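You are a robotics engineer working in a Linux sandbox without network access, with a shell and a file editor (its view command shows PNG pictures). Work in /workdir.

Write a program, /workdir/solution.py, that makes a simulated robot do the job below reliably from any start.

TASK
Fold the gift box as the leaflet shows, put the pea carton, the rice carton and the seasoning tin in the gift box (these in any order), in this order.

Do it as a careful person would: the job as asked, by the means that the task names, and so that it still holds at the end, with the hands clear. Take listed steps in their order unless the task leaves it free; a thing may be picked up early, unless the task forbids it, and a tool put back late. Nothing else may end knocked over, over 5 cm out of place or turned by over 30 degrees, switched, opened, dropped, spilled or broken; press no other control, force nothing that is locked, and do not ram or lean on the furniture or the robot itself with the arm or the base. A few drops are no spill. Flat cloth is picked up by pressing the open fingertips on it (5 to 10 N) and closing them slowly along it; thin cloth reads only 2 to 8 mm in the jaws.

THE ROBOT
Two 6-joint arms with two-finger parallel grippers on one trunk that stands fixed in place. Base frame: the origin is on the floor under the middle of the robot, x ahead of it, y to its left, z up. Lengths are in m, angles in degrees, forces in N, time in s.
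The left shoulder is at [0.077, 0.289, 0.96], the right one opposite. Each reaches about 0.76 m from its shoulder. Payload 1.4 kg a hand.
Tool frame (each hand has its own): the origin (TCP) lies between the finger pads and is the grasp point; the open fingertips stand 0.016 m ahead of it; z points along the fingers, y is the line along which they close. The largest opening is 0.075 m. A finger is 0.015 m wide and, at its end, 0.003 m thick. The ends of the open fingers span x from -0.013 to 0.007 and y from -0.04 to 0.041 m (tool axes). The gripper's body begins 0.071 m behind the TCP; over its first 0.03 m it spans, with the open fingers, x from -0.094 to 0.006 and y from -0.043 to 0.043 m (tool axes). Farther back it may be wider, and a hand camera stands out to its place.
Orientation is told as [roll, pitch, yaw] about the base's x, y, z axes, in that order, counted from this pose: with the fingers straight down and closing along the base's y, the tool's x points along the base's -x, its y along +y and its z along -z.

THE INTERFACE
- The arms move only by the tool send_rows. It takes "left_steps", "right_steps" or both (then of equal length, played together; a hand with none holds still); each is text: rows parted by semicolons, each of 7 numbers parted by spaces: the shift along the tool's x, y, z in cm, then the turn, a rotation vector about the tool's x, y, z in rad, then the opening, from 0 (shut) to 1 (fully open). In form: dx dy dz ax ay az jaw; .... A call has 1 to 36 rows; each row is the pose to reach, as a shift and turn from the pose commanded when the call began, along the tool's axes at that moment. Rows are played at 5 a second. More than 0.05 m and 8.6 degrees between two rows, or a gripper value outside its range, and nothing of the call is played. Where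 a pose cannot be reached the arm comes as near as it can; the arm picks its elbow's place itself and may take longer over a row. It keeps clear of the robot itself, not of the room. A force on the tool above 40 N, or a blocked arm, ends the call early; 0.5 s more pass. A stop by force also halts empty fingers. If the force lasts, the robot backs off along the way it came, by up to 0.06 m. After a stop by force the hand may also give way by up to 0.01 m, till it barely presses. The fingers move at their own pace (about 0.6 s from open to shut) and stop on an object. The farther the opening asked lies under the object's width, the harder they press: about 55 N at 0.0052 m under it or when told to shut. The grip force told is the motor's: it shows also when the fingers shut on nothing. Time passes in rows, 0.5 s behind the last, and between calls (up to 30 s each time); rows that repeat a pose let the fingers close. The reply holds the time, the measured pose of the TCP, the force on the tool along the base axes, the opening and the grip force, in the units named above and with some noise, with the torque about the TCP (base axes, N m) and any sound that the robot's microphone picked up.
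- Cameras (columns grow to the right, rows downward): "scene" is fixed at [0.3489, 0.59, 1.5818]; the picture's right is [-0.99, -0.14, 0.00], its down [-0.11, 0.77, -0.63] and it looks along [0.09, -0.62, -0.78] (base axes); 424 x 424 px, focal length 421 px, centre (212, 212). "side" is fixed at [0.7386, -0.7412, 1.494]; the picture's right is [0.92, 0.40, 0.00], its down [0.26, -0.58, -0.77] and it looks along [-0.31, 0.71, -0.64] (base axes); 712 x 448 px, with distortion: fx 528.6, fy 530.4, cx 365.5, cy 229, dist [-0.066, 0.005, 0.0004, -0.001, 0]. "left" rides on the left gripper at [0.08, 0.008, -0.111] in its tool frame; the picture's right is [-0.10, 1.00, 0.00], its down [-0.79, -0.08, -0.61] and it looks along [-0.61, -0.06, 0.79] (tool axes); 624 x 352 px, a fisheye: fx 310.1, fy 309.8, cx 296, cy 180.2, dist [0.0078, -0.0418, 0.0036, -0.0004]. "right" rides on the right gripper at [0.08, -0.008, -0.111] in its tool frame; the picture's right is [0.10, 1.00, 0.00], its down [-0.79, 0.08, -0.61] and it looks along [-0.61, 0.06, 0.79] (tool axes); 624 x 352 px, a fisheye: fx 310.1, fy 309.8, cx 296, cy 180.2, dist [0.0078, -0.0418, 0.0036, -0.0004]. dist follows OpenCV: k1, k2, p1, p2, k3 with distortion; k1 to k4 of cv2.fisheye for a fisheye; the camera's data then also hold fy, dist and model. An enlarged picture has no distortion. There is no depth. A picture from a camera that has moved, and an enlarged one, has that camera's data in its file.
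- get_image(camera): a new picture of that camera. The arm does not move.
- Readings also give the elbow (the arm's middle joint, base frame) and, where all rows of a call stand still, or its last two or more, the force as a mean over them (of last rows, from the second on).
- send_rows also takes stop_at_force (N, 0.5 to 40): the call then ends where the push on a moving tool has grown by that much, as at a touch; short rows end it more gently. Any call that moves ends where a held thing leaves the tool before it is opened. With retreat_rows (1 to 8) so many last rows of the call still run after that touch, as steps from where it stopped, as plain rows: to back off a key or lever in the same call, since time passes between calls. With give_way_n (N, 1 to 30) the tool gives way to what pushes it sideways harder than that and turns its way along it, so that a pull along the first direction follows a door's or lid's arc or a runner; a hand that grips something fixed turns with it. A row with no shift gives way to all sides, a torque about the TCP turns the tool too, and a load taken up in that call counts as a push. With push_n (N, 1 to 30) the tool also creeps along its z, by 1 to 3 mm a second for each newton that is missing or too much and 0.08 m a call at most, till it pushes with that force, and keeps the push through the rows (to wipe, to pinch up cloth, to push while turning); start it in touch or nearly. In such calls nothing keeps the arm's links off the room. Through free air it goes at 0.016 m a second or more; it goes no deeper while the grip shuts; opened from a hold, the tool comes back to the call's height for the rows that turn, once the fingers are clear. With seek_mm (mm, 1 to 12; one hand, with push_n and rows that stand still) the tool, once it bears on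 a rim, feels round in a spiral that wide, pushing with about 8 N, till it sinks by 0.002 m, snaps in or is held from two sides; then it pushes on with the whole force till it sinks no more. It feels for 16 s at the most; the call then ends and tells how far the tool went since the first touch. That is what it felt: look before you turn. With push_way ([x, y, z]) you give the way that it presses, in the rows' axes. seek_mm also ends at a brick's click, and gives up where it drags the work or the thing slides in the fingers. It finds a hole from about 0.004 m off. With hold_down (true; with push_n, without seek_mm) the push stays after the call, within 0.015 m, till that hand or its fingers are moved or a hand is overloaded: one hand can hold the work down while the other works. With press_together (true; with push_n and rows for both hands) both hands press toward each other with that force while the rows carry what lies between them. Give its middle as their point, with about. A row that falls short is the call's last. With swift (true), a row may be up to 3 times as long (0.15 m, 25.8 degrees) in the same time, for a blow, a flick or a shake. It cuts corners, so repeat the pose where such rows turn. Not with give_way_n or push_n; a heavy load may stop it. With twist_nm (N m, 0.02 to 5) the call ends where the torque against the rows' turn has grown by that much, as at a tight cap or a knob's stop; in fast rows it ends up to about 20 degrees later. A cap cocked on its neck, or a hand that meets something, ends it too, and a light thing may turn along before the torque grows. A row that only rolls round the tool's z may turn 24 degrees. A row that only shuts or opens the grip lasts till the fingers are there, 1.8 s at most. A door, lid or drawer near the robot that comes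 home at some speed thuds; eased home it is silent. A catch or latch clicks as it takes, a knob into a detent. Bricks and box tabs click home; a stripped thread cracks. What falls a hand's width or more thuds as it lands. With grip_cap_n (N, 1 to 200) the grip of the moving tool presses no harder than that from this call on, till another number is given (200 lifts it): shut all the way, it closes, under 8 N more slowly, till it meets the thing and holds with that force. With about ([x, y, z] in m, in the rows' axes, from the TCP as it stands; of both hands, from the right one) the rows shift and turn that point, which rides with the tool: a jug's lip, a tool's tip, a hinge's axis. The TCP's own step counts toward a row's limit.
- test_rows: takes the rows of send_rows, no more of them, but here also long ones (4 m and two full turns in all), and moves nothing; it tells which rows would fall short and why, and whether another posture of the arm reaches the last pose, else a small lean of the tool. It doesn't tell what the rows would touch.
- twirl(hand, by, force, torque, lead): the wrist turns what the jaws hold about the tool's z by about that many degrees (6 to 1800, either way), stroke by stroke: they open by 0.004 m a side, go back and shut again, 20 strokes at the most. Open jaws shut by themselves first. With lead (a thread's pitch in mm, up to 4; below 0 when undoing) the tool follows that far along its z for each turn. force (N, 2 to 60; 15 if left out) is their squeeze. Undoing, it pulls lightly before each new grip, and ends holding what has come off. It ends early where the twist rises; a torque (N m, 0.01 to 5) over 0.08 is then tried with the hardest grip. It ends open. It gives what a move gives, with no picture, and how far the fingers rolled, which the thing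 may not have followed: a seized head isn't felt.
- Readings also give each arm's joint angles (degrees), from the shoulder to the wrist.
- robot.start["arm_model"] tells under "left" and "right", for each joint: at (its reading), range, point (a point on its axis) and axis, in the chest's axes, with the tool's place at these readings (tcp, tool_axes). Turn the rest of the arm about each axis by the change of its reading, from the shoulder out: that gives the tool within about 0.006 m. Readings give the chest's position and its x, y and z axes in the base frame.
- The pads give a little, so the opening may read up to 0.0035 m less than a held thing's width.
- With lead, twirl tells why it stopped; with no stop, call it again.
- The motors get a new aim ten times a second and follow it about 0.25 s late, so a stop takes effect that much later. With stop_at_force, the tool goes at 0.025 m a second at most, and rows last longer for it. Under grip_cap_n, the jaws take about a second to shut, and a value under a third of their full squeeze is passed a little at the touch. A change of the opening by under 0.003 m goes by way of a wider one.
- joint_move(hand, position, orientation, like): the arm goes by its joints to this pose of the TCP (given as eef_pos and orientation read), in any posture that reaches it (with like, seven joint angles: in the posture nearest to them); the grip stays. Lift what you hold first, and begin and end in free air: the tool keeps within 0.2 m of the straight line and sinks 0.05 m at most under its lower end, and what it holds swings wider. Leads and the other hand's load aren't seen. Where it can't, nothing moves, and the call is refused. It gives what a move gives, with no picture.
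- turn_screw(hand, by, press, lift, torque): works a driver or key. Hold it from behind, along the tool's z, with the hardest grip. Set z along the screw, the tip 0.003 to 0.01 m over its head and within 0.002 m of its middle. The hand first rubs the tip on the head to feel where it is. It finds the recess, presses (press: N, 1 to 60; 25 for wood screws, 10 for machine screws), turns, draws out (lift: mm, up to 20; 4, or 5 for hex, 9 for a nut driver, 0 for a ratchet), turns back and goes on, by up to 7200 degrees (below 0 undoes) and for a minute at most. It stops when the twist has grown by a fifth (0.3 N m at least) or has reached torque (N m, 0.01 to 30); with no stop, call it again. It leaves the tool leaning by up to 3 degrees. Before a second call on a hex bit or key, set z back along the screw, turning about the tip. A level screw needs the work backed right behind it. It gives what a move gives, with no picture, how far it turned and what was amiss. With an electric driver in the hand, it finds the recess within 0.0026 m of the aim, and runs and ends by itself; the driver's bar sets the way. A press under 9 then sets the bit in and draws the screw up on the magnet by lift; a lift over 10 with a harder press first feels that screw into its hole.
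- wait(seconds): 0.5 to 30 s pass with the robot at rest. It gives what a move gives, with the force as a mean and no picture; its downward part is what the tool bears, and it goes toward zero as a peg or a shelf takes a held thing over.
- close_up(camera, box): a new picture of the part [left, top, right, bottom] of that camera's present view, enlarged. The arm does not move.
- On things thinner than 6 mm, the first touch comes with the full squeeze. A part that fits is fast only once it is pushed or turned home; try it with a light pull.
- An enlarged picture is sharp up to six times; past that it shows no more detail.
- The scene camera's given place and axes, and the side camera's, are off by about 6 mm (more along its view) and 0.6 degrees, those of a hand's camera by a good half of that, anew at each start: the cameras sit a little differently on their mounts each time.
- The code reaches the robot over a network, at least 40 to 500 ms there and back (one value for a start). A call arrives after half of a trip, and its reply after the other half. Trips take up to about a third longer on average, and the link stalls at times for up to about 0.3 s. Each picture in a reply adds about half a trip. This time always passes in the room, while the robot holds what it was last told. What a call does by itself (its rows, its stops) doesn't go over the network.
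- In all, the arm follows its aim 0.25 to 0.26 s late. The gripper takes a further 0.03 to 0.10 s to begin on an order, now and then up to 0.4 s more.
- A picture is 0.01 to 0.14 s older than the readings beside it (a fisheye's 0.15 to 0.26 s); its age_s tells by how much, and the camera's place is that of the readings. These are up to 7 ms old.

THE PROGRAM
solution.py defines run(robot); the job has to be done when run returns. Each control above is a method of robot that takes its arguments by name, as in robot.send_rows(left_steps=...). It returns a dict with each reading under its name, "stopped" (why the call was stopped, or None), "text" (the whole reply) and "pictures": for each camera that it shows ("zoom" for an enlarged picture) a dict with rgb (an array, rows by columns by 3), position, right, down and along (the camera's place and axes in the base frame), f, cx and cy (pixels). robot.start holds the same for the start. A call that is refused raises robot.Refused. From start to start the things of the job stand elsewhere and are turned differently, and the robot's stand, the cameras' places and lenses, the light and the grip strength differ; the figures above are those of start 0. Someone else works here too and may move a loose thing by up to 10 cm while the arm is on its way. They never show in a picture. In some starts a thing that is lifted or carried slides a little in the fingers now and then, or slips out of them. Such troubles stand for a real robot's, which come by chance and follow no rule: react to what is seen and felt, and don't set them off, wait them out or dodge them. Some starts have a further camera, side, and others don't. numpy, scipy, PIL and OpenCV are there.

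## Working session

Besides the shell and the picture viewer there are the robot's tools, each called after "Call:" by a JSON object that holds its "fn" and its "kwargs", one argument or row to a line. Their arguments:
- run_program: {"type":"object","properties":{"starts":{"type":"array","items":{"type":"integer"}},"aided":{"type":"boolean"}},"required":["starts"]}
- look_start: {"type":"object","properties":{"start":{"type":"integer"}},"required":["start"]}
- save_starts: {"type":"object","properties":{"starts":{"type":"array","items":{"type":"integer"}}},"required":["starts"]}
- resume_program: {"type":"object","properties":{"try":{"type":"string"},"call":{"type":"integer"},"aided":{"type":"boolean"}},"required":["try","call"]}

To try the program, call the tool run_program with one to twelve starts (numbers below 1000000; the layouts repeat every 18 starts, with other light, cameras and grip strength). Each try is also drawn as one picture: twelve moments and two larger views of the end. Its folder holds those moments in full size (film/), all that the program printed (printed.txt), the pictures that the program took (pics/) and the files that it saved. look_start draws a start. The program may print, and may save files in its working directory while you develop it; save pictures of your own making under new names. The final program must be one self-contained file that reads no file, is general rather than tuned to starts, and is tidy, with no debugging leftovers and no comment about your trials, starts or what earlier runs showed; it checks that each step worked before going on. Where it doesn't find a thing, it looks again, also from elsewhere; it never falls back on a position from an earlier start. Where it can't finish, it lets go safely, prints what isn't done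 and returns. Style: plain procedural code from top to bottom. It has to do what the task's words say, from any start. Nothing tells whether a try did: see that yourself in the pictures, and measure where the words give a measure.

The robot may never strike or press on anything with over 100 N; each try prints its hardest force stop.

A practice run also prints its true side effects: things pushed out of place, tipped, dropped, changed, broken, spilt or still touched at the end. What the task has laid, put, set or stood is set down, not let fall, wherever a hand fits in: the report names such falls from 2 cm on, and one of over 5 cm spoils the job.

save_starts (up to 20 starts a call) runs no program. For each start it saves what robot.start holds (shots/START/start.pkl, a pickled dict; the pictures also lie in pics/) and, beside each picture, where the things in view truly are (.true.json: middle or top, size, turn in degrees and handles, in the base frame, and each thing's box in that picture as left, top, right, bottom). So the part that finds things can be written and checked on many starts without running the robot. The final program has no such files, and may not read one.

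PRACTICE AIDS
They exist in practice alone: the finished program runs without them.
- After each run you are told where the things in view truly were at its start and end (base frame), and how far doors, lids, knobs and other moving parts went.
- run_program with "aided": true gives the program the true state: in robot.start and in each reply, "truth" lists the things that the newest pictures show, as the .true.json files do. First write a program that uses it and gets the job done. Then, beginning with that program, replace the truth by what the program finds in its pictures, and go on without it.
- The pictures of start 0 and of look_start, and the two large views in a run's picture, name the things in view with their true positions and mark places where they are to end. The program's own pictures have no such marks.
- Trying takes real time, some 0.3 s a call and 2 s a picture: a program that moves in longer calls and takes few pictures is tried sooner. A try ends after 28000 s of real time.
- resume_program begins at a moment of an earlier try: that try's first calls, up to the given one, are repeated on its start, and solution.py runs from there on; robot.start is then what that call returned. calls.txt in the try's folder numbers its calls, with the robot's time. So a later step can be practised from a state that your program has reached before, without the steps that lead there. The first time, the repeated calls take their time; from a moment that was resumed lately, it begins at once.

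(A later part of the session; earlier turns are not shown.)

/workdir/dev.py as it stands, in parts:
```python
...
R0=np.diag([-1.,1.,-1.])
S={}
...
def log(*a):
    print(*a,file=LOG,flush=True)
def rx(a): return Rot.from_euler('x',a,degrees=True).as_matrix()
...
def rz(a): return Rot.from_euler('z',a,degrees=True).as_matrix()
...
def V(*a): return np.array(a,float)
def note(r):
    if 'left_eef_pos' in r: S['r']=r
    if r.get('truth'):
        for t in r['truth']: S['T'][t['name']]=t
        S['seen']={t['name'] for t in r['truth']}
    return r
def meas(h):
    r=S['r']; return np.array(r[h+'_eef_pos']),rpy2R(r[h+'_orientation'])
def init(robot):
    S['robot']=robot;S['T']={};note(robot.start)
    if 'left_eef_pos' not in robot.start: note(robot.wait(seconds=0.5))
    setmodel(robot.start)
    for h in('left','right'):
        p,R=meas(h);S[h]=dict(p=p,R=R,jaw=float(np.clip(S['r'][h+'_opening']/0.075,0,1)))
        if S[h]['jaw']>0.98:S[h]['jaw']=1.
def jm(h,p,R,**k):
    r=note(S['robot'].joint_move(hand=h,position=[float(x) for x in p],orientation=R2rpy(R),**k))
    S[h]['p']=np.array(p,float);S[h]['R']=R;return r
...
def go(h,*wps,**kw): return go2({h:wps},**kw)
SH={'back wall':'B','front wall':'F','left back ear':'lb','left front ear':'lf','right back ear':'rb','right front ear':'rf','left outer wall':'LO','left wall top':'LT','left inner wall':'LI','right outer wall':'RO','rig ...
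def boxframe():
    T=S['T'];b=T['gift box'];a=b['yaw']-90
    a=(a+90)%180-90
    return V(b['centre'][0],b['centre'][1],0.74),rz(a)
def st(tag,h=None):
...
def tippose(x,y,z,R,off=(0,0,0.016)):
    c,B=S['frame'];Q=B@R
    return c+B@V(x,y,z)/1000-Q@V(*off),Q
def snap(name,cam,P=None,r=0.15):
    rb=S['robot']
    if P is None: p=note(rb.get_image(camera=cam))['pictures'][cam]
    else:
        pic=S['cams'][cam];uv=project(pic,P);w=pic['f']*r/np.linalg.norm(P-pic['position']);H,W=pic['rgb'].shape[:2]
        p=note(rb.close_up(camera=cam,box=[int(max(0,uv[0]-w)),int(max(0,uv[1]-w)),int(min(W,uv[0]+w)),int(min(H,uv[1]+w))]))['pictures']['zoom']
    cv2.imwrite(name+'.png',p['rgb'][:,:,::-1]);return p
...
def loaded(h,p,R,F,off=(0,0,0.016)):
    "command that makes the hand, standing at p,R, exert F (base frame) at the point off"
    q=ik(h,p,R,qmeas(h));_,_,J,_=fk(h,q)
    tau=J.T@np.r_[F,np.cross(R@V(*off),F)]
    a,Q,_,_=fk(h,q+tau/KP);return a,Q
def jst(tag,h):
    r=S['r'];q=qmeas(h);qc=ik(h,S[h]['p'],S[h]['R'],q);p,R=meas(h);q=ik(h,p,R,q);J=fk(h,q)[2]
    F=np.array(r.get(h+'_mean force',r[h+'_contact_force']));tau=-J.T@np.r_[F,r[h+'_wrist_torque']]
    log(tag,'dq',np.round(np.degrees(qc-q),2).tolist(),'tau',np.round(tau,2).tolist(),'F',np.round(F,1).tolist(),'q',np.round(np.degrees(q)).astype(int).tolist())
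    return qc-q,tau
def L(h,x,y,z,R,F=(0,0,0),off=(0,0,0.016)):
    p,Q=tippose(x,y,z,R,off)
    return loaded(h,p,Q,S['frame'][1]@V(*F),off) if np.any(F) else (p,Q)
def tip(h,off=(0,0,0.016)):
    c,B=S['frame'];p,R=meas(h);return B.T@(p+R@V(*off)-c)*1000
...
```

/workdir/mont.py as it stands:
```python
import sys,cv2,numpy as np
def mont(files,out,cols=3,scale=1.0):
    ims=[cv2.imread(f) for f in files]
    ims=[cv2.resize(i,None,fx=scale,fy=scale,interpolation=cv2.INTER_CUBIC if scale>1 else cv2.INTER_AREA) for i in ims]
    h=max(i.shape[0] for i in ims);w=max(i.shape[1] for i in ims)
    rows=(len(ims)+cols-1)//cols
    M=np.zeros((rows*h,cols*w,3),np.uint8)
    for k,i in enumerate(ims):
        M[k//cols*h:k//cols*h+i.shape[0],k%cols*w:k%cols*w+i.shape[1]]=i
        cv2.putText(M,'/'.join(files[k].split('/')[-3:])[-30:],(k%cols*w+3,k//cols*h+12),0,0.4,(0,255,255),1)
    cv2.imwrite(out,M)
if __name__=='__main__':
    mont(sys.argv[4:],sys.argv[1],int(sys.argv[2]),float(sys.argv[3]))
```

Call:
{"fn": "run_program", "kwargs": {
  "starts": [14],
  "aided": true
}}

```text
start 14: the program ran to its end; ended at 382 s after 173 calls; force stops 2, the hardest at 40 N; side effects: none; picture: runs/017_start14/film.png
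truly, at the start (base frame, m): gift box middle [0.41, 0.142, 0.741], turned -94.0 degrees; pea carton middle [0.53, -0.313, 0.772], turned -153.0 degrees; gift box inside top [0.414, 0.142, 0.743], turned -94.0 degrees; rice carton middle [0.492, -0.238, 0.772], turned -153.0 degrees; seasoning tin middle [0.615, -0.223, 0.772], turned 117.0 degrees; gift box front wall middle [0.314, 0.149, 0.741], turned to 0.0 degrees (shut 90.0, open 0.0); gift box right front ear middle [0.306, 0.008, 0.741], turned to 0.0 degrees (shut 90.0, open 0.0); gift box right outer wall middle [0.401, 0.003, 0.741], turned to 0.0 degrees (shut 90.0, open 0.0); gift box right wall top middle [0.399, -0.027, 0.741], turned to 0.0 degrees (shut 90.0, open 0.0); gift box right inner wall middle [0.397, -0.056, 0.741], turned to 0.0 degrees (shut 90.0, open 0.0); gift box back wall middle [0.505, 0.136, 0.741], turned to 0.0 degrees (shut 90.0, open 0.0); gift box right back ear middle [0.495, -0.004, 0.741], turned to 0.0 degrees (shut 90.0, open 0.0); gift box left front ear middle [0.325, 0.289, 0.741], turned to 0.0 degrees (shut 90.0, open 0.0); gift box left outer wall middle [0.419, 0.282, 0.741], turned to 0.0 degrees (shut 90.0, open 0.0); gift box left wall top middle [0.421, 0.312, 0.741], turned to 0.0 degrees (shut 90.0, open 0.0); gift box left back ear middle [0.513, 0.277, 0.741], turned to 0.0 degrees (shut 90.0, open 0.0)
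truly, at the end (base frame, m): gift box middle [0.33, -0.042, 0.742], turned -89.0 degrees; pea carton middle [0.532, -0.315, 0.772], turned -152.0 degrees; gift box inside top [0.334, -0.042, 0.743], turned -89.0 degrees; rice carton middle [0.493, -0.24, 0.772], turned -152.0 degrees; seasoning tin middle [0.615, -0.224, 0.772], turned 118.0 degrees; gift box left inner wall middle [0.327, 0.157, 0.742], turned to 0.2 degrees (shut 90.0, open 0.0); gift box left wall top middle [0.327, 0.128, 0.742], turned to 0.5 degrees (shut 90.0, open 0.0); gift box left front ear middle [0.234, 0.097, 0.747], turned to -0.1 degrees (shut 90.0, open 0.0); gift box left outer wall middle [0.328, 0.098, 0.741], turned to -0.0 degrees (shut 90.0, open 0.0); gift box left back ear middle [0.422, 0.1, 0.745], turned to 0.1 degrees (shut 90.0, open 0.0); gift box front wall middle [0.235, -0.044, 0.747], turned to 13.0 degrees (shut 90.0, open 0.0); gift box back wall middle [0.426, -0.041, 0.745], turned to 8.4 degrees (shut 90.0, open 0.0); gift box right inner wall middle [0.334, -0.241, 0.742], turned to 0.0 degrees (shut 90.0, open 0.0); gift box right front ear middle [0.239, -0.184, 0.747], turned to -0.1 degrees (shut 90.0, open 0.0); gift box right outer wall middle [0.333, -0.182, 0.742], turned to -0.0 degrees (shut 90.0, open 0.0); gift box right wall top middle [0.333, -0.212, 0.741], turned to 0.0 degrees (shut 90.0, open 0.0)
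truly, parts that move: gift box front wall turns from 90 (shut) to 0 (open) degrees: 0 at the start, 0 to 38.7 on the way, 13 at the end; gift box right front ear turns from 90 (shut) to 0 (open) degrees: 0 at the start, -0.1 to 0.2 on the way, -0.1 at the end; gift box right outer wall turns from 90 (shut) to 0 (open) degrees: 0 at the start, 0 to 1.1 on the way, -0 at the end; gift box right wall top turns from 90 (shut) to 0 (open) degrees: 0 at the start, 0 to 0 on the way, 0 at the end; gift box right inner wall turns from 90 (shut) to 0 (open) degrees: 0 at the start, 0 to 0 on the way, 0 at the end; gift box back wall turns from 90 (shut) to 0 (open) degrees: 0 at the start, -0.2 to 30.2 on the way, 8.4 at the end; gift box right back ear turns from 90 (shut) to 0 (open) degrees: 0 at the start, -0.1 to 0.3 on the way, 0.3 at the end; gift box left front ear turns from 90 (shut) to 0 (open) degrees: 0 at the start, -0.1 to 0.5 on the way, -0.1 at the end
```

```bash
cd /workdir; D=$(ls -d runs/* | tail -1); cat $D/log.txt| sed 's/, /,/g; s/  */ /g' | tr '\n' '|' | sed 's/|t/\nt/g' | cut -c1-200
```

```text
t1 p-12 y90 72.5 [-57.3 40.6 0.8] 13.0|21 0.0519 0.1 [-51 41 0] [1.6,0.4,20.5] {}| up {}
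t2 p-12 y-90 0.0 [99.6 63.3 -0.1] 4.7|21 0.0 2.0 [93 64 -2] [1.0,-1.3,24.7] {'lb': 0.9}| up {'lb': 0.9}
t3 p-6 y90 73.7 [-55.2 43.6 1.5] 9.4|21 0.0641 0.1 [-48 44 0] [0.7,0.6,21.1] {'F': 5.9,'lb': 0.9}| up {'F': 5.9,'lb': 0.9}|flat {'F': 5.8,'lb': 0.9}
t4 p-6 y-90 62.1 [63.2 61.5 -3.7] 11.6|21 0.0464 0.1 [59 62 -2] [-0.3,-1.5,24.8] {'B': 5.8,'F': 5.8,'lb': 0.9}| up {'B': 5.8,'F': 5.8,'lb': 0.9}|flat {'B': 5.8,'F': 5.8,'lb': 0.9}
t5 p0 y90 69.9 [-57.6 43.1 1.8] 12.5|21 0.0658 9.1 [-52 44 0] [-0.8,-0.4,22.5] {'B': 5.8,'F': 35.6,'lb': 0.8}| up {'B': 5.8,'F': 13.9,'lb': 0.8}|flat {'B': 5.8,'F': 11.3,'lb': 0.7}
t6 p0 y-90 58.6 [64.9 57.4 -4.9] 10.1|21 0.0571 11.2 [59 57 -4] [0.7,-1.4,26.3] {'B': 30.2,'F': 11.3,'lb': 0.7}| !! ['stopped in row 3 (left hand): the force on the tool passed its limit at 40 N (the 
t7 p6 y90 59.4 [-69.9 45.4 2.4] 12.2|21 0.0574 8.7 [-62 46 1] [-0.6,-2.0,23.2] {'B': 7.8,'F': 38.7,'lb': 0.9}| up {'B': 8.3,'F': 11.5,'lb': 0.5,'lf': 0.5,'LO': 0.8,'RO': 0.8}|flat {'B': 8.3,'F': 11.5,
t8 p6 y-90 0.0 [-36.1 26.1 5.3] 39.8|21 0.0 40.3 [187 147 22] [-3.6,-0.6,-0.1] {'B': 8.1,'F': 12.4}| up {'B': 8.1,'F': 12.4}|flat {'B': 8.1,'F': 12.4}
t9 p-12 y90 0.3 [208.6 271.1 28.2] 0.1|21 0.0003 0.0 [116 254 14] [0.1,0.4,0.3] {'B': 8.1,'F': 12.4}| up {'B': 8.1,'F': 12.4}|flat {'B': 8.1,'F': 12.4}
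t10 p-12 y-90 0.0 [ 97.9 340.6 45.6] 0.1|21 0.0 0.1 [ 17 343 22] [1.6,0.2,-0.6] {'B': 8.1,'F': 12.4}| up {'B': 8.3,'F': 12.7}|flat {'B': 8.5,'F': 12.7,'LT': 0.9}
t11 p-6 y90 0.0 [-131.4 125.6 5.3] 0.0|21 0.0 0.0 [-98 98 -5] [-0.5,4.6,6.9] {'B': 8.8,'F': 12.9,'LT': 1.0}| up {'B': 8.8,'F': 12.9,'LT': 1.0}|flat {'B': 8.8,'F': 12.9,'LT': 1.0}
t12 p-6 y-90 0.0 [-77.1 -2.2 56.6] 0.0|21 0.0 0.0 [-115 9 58] [1.1,-3.3,1.0] {'B': 8.8,'F': 12.9,'LT': 1.0}| up {'B': 8.8,'F': 12.9,'LT': 1.0}|flat {'B': 8.8,'F': 12.9,'LT': 1.0}
t13 p0 y90 0.3 [-46.2 -11.2 108.2] 0.0|21 0.0003 0.1 [-38 -22 113] [-0.8,1.2,-0.1] {'B': 8.8,'F': 12.9,'LT': 1.0}| up {'B': 8.8,'F': 12.9,'LT': 1.0}|flat {'B': 8.8,'F': 12.9,'LT': 1.0}
t14 p0 y-90 0.0 [143.3 57.2 -0.3] 2.0| !! ['stopped in row 4 (left hand): the force on the tool passed its limit at 40 N (the readings are from after the ']|21 0.0 0.0 [156 59 -1] [0.6,-1.8,1.6] {'B':
t15 p6 y90 0.0 [ 0.8 39.1 6.5] 39.6|21 0.0 39.9 [15 59 8] [-1.3,0.3,-1.0] {'B': 8.2,'F': 12.9,'LT': 0.8}| up {'B': 8.2,'F': 12.9,'LT': 0.8}|flat {'B': 8.2,'F': 12.9,'LT': 0.8}
t16 p6 y-90 0.0 [98.5 7.9 2.6] 0.0|21 0.0 0.0 [ 38 133 0] [-0.3,1.5,1.2] {'B': 8.4,'F': 13.0,'LT': 0.5}| up {'B': 8.4,'F': 13.0,'LT': 0.5}|flat {'B': 8.4,'F': 13.0,'LT': 0.5}|
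```

```bash
cd /workdir
cat >> dev.py <<'E'
def I(o): return (0,-o/2000,0.016)
def O(o): return (0,o/2000,0.016)
def angs(): return {v:S['T']['gift box '+k]['now'] for k,v in SH.items() if abs(S['T'].get('gift box '+k,{}).get('now',0))>0.9}
def ang(v): return S['T']['gift box '+[k for k in SH if SH[k]==v][0]]['now']
def down(h,dz=0.03,f=3):
    p,R=S[h]['p'],S[h]['R'];keep={g:dict(S[g]) for g in('left','right')}
    r=go(h,(p-V(0,0,dz),None,None),step=0.003,stop_at_force=f)
    if r['stopped']: S[h]['R']=R;S[h]['p']=V(p[0],p[1],meas(h)[0][2])
    return r
def settle(h,p,R,n=1):
    for i in range(n):
        a,Q=meas(h);e=p-a
        if np.linalg.norm(e)<0.0008: break
        go(h,(S[h]['p']+0.8*e,None,None))
def opening(h): return S['r'][h+'_opening']*1000
E
cat > e1.py <<'E'
def pinch(h,E,yaw,tilt,N=24,cap=13,a0=-3):
    S['frame']=boxframe();n=rz(yaw)@V(0,1,0);RR=lambda a: rz(yaw)@rx(a)@R0
    E=V(*E,0)+n*4
    jm(h,*tippose(E[0],E[1],75,RR(a0),O(75)));go(h,(*tippose(E[0],E[1],14,RR(a0),O(75)),1),step=0.015)
    settle(h,*tippose(E[0],E[1],14,RR(a0),O(75)))
    down(h);P=tip(h,O(75))
    go(h,*[(*L(h,*P,RR(a0),(0,0,-f),O(75)),1) for f in(2,4,6,8)]);P=tip(h,I(75))
    go(h,*[(*L(h,*P,RR(a0),(0,0,-f),I(75)),None) for f in np.linspace(8,N,7)])
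    go(h,(None,None,0),(None,None,0),(None,None,0),grip_cap_n=cap)
    o=opening(h);P=tip(h,I(o));log('pinch',o,P.round(1),angs())
    if tilt:
        A=np.linspace(a0,tilt,int(np.ceil((tilt-a0)/7))+1)[1:]
        go(h,*[(*L(h,*P,RR(a),(0,0,-N),I(o)),0) for a in A],turn=8.5,step=0.049);o=opening(h)
        log('  tilted',o,tip(h,I(o)).round(),S['r'][h+'_contact_force'],angs())
        if o<20: return
        P=tip(h,I(o));a=tilt
        go(h,*[(*L(h,*P,RR(a*f/N),(0,0,-f),I(o)),0) for f in(N*.75,N*.5,N*.25,0)],turn=8.5,step=0.049,grip_cap_n=1)
        go(h,(*tippose(*(P+V(0,0,6)),RR(0),I(o)),None),(None,None,1),(*tippose(*(P+V(0,0,75)),RR(0),I(o)),1),grip_cap_n=200)
        log('  rest',angs())
def overfold(h,X,Y,yaw,lean):
    S['frame']=boxframe();RR=lambda a: rz(yaw)@rx(a)@R0;off=(0,0,0.016+0.014)
    jm(h,*tippose(X,Y,65,RR(0),off));go(h,(*tippose(X,Y,1.5,RR(0),off),1),step=0.015)
    go(h,(None,None,0),(None,None,0),grip_cap_n=200);st('grip',h)
    go(h,*[(*L(h,X,Y,1.5,RR(a),(0,0,-3),off),0) for a in np.linspace(0,lean,int(lean/5)+2)[1:]]);st('over%d'%lean,h);jst('',h)
    go(h,*[(*L(h,X,Y,1.5,RR(a),(0,0,-1),off),0) for a in np.linspace(lean,0,int(lean/7)+2)[1:]])
    go(h,(None,None,1),(*tippose(X,Y,65,RR(0),off),1));log('  rest',angs())
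def run(robot):
    init(robot);S['cams']=robot.start['pictures'];S['frame']=boxframe();c,B=S['frame']
    h='left'
    for sg,w in((1,'B'),(-1,'F')):
        for k in range(5):
            th=np.radians(ang(w))
            if th>np.radians(50):break
            pinch(h,(sg*(69+53*np.cos(th)+1.5*np.sin(th)),40),-90*sg,32)
            if opening(h)<20:
                go(h,(None,None,0.5),grip_cap_n=200);go(h,(S[h]['p']+V(0,0,0.08),None,1));log('  rest',angs())
        for lean in(10,25,35,45): overfold(h,69*sg,40,-90*sg,lean)
        note(robot.wait(seconds=20));log('20s',angs())
    snap('a','left');snap('b','scene',c,0.25)
E
cat dev.py e1.py > solution.py
```

```text
(no output)
```

Call:
{"fn": "run_program", "kwargs": {
  "starts": [14],
  "aided": true
}}

```text
start 14: the program ran to its end; ended at 325 s after 152 calls; force stops 0; side effects: none; picture: runs/018_start14/film.png
truly, at the start (base frame, m): gift box middle [0.41, 0.142, 0.741], turned -94.0 degrees; pea carton middle [0.53, -0.313, 0.772], turned -153.0 degrees; gift box inside top [0.414, 0.142, 0.743], turned -94.0 degrees; rice carton middle [0.492, -0.238, 0.772], turned -153.0 degrees; seasoning tin middle [0.615, -0.223, 0.772], turned 117.0 degrees; gift box front wall middle [0.314, 0.149, 0.741], turned to 0.0 degrees (shut 90.0, open 0.0); gift box right front ear middle [0.306, 0.008, 0.741], turned to 0.0 degrees (shut 90.0, open 0.0); gift box right outer wall middle [0.401, 0.003, 0.741], turned to 0.0 degrees (shut 90.0, open 0.0); gift box right wall top middle [0.399, -0.027, 0.741], turned to 0.0 degrees (shut 90.0, open 0.0); gift box right inner wall middle [0.397, -0.056, 0.741], turned to 0.0 degrees (shut 90.0, open 0.0); gift box back wall middle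 [0.505, 0.136, 0.741], turned to 0.0 degrees (shut 90.0, open 0.0); gift box right back ear middle [0.495, -0.004, 0.741], turned to 0.0 degrees (shut 90.0, open 0.0); gift box left front ear middle [0.325, 0.289, 0.741], turned to 0.0 degrees (shut 90.0, open 0.0); gift box left outer wall middle [0.419, 0.282, 0.741], turned to 0.0 degrees (shut 90.0, open 0.0); gift box left wall top middle [0.421, 0.312, 0.741], turned to 0.0 degrees (shut 90.0, open 0.0); gift box left back ear middle [0.513, 0.277, 0.741], turned to 0.0 degrees (shut 90.0, open 0.0)
truly, at the end (base frame, m): gift box middle [0.437, 0.144, 0.741], turned -102.0 degrees; pea carton middle [0.53, -0.313, 0.772], turned -153.0 degrees; gift box inside top [0.441, 0.143, 0.743], turned -102.0 degrees; rice carton middle [0.492, -0.238, 0.772], turned -153.0 degrees; seasoning tin middle [0.615, -0.223, 0.772], turned 117.0 degrees; gift box front wall middle [0.344, 0.164, 0.742], turned to 0.9 degrees (shut 90.0, open 0.0); gift box left front ear middle [0.375, 0.301, 0.742], turned to 0.3 degrees (shut 90.0, open 0.0); gift box left outer wall middle [0.467, 0.281, 0.742], turned to 0.1 degrees (shut 90.0, open 0.0); gift box left wall top middle [0.473, 0.31, 0.742], turned to -0.1 degrees (shut 90.0, open 0.0); gift box left inner wall middle [0.479, 0.339, 0.742], turned to -0.1 degrees (shut 90.0, open 0.0); gift box back wall middle [0.529, 0.124, 0.75], turned to 18.7 degrees (shut 90.0, open 0.0); gift box right front ear middle [0.315, 0.026, 0.742], turned to 0.3 degrees (shut 90.0, open 0.0); gift box left back ear middle [0.558, 0.262, 0.75], turned to 0.1 degrees (shut 90.0, open 0.0); gift box right outer wall middle [0.408, 0.007, 0.742], turned to 0.2 degrees (shut 90.0, open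 0.0); gift box right wall top middle [0.401, -0.022, 0.742], turned to -0.0 degrees (shut 90.0, open 0.0); gift box right back ear middle [0.498, -0.013, 0.75], turned to 0.1 degrees (shut 90.0, open 0.0)
truly, parts that move: gift box front wall turns from 90 (shut) to 0 (open) degrees: 0 at the start, 0 to 1 on the way, 0.9 at the end; gift box right front ear turns from 90 (shut) to 0 (open) degrees: 0 at the start, 0 to 0.3 on the way, 0.3 at the end; gift box right outer wall turns from 90 (shut) to 0 (open) degrees: 0 at the start, 0 to 0.5 on the way, 0.2 at the end; gift box right wall top turns from 90 (shut) to 0 (open) degrees: 0 at the start, 0 to 0 on the way, -0 at the end; gift box right inner wall turns from 90 (shut) to 0 (open) degrees: 0 at the start, 0 to 0 on the way, -0 at the end; gift box back wall turns from 90 (shut) to 0 (open) degrees: 0 at the start, -0.2 to 49.3 on the way, 18.7 at the end; gift box right back ear turns from 90 (shut) to 0 (open) degrees: 0 at the start, 0 to 0.3 on the way, 0.1 at the end; gift box left front ear turns from 90 (shut) to 0 (open) degrees: 0 at the start, 0 to 0.3 on the way, 0.3 at the end
```

```bash
cd /workdir; D=$(ls -d runs/* | tail -1); cat $D/log.txt| sed 's/, /,/g; s/  */ /g' | cut -c1-170; python3 mont.py v/a.png 3 0.8 $D/{a,b}.png
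```

```text
pinch 0.0 [96.2 36.5 -2.9] {}
 tilted 0.0 [89. 37. -5.] [-0.5,0.1,25.7] {}
 !! ['stopped in row 1 (left hand): the arm was blocked (hand on something outside); the commanded pose is now the m']
 rest {}
pinch 0.0 [99.3 35. -3.1] {}
 tilted 0.0 [92. 36. -6.] [-1.2,-0.9,26.1] {}
 !! ['stopped in row 1 (left hand): the arm was blocked (hand on something outside); the commanded pose is now the m']
 rest {}
pinch 59.4 [59.8 35.8 -4.3] {}
 tilted 42.9 [54. 36. -3.] [-2.5,0.8,26.3] {'B': 9.3}
 rest {'B': 7.5}
pinch 57.1 [61.7 36.9 -4.7] {'B': 7.7}
 tilted 53.400000000000006 [54. 36. -7.] [0.7,0.2,26.6] {'B': 43.4}
 rest {'B': 13.3}
pinch 56.0 [58.7 36.7 -4.3] {'B': 13.4}
 tilted 52.5 [53. 35. -3.] [1.2,-0.7,25.2] {'B': 49.3}
 rest {'B': 22.8}
grip box [401,150,741] y-98 t0 B=22 | l tip [71.1,41.8,19.0] lag [-2.0,-1.8,-3.5] F [1,0,1] o0.0
over10 box [401,150,741] y-98 t0 B=22 | l tip [56.7,40.2,4.5] lag [-0.0,-0.5,1.5] F [2,0,0] o0.0
 dq [0.12,-0.31,0.2,-0.13,0.17,0.31] tau [0.03,0.17,0.64,0.43,0.02,0.07] F [1.9,-0.5,-0.5] q [23,42,100,30,92,-75]
 rest {'B': 20.9}
grip box [406,151,741] y-99 t0 B=21 | l tip [69.0,39.7,16.7] lag [0.1,0.3,-1.2] F [-1,0,1] o0.0
over25 box [406,151,741] y-99 t0 B=21 | l tip [54.9,40.1,5.5] lag [-6.2,0.7,-3.5] F [2,-1,2] o0.0
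 dq [0.05,0.0,0.71,0.25,-0.21,0.15] tau [-0.4,1.0,1.23,0.58,0.07,0.14] F [1.7,-1.4,1.5] q [24,35,118,4,96,-76]
 rest {'B': 20.0}
grip box [411,151,741] y-100 t0 B=20 | l tip [68.9,38.8,16.5] lag [0.2,1.2,-1.0] F [0,0,0] o0.0
over35 box [411,151,741] y-100 t0 B=20 | l tip [54.5,39.2,6.5] lag [-9.6,2.1,-8.4] F [-1,0,4] o0.0
 dq [-0.25,0.4,0.92,0.51,-0.83,0.12] tau [-0.28,1.24,0.53,0.23,-0.07,0.07] F [-1.0,-0.3,3.6] q [26,34,128,-15,99,-77]
 rest {'B': 19.1}
grip box [417,151,741] y-100 t0 B=19 | l tip [69.0,39.3,16.3] lag [0.1,0.7,-0.8] F [0,0,1] o0.0
over45 box [418,151,741] y-100 t0 B=19 | l tip [53.5,39.7,7.8] lag [-10.8,2.0,-13.9] F [-1,-1,4] o0.0
 dq [-0.12,1.26,0.44,1.14,-0.69,0.21] tau [-0.38,1.34,0.57,0.41,-0.08,0.04] F [-1.2,-0.7,3.8] q [26,37,136,-35,101,-78]
 rest {'B': 18.7}
20s {'B': 18.7}
pinch 68.4 [-59.2 41.8 1.8] {'B': 18.7}
 tilted 32.2 [-55. 43. -2.] [0.2,0.3,20.4] {'B': 18.7}
 rest {'B': 18.7}
pinch 69.0 [-58.5 41.6 1.7] {'B': 18.7}
 tilted 50.2 [-53. 42. -2.] [-0.4,-0.7,22.0] {'B': 18.7}
 rest {'B': 18.7}
pinch 67.6 [-59.3 42.3 1.4] {'B': 18.7}
 tilted 42.3 [-54. 42. -2.] [1.1,-0.4,19.6] {'B': 18.7,'F': 1.0}
 rest {'B': 18.7,'F': 1.0}
pinch 67.9 [-59.9 41.8 1.6] {'B': 18.7}
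 tilted 45.8 [-54. 43. -2.] [-0.8,-1.6,20.1] {'B': 18.7}
 rest {'B': 18.7}
pinch 69.3 [-57.9 42.2 1.2] {'B': 18.7}
 tilted 42.9 [-52. 43. -2.] [-1.5,-0.2,13.7] {'B': 18.7}
 rest {'B': 18.7}
grip box [433,146,741] y-102 t0 B=19 F=1 | l tip [-66.8,40.4,16.8] lag [-2.1,-0.5,-1.3] F [-1,0,0] o0.0
over10 box [433,146,741] y-102 t0 B=19 F=1 | l tip [-67.4,42.5,11.4] lag [-0.2,-0.2,-1.7] F [-2,0,1] o0.0
 dq [0.06,0.42,-0.22,0.06,0.05,-0.03] tau [-0.21,-0.11,-0.62,-0.44,0.11,0.11] F [-1.9,0.0,0.7] q [10,38,106,46,91,88]
 rest {'B': 18.7}
grip box [433,146,741] y-102 t0 B=19 F=1 | l tip [-69.0,40.4,15.0] lag [-0.0,-0.3,0.5] F [0,0,1] o0.0
over25 box [433,146,741] y-102 t0 B=19 F=1 | l tip [-57.7,41.8,6.9] lag [-1.0,0.3,-1.0] F [-2,0,1] o0.0
 dq [0.11,0.29,-0.18,0.29,0.32,0.18] tau [-0.03,0.03,-0.42,-0.39,0.02,0.05] F [-1.6,0.3,0.9] q [10,53,84,67,91,89]
 rest {'B': 18.7}
grip box [433,146,741] y-102 t0 B=19 F=1 | l tip [-69.1,40.5,14.7] lag [0.1,-0.4,0.8] F [-1,1,0] o0.0
over35 box [433,146,741] y-102 t0 B=19 F=1 | l tip [-54.2,42.3,2.5] lag [-0.0,-0.3,-0.7] F [-4,-1,1] o0.0
 dq [0.09,0.44,-0.56,0.46,0.08,0.21] tau [-0.54,-0.28,-1.1,-0.97,0.14,0.21] F [-4.1,-0.3,1.5] q [10,64,67,82,91,89]
 rest {'B': 18.7}
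grip box [433,146,741] y-102 t0 B=19 F=1 | l tip [-68.1,40.4,15.9] lag [-0.8,-0.3,-0.4] F [0,1,1] o0.0
over45 box [438,144,741] y-102 t0 B=19 F=1 | l tip [-43.9,42.2,0.8] lag [-5.4,-0.4,-5.6] F [-3,0,1] o0.0
 dq [0.12,11.7,-17.34,14.71,0.17,0.98] tau [-0.22,-0.12,-0.78,-0.72,0.0,0.2] F [-3.4,0.5,1.3] q [11,68,60,85,91,89]
 rest {'B': 18.7}
20s {'B': 18.7}
```

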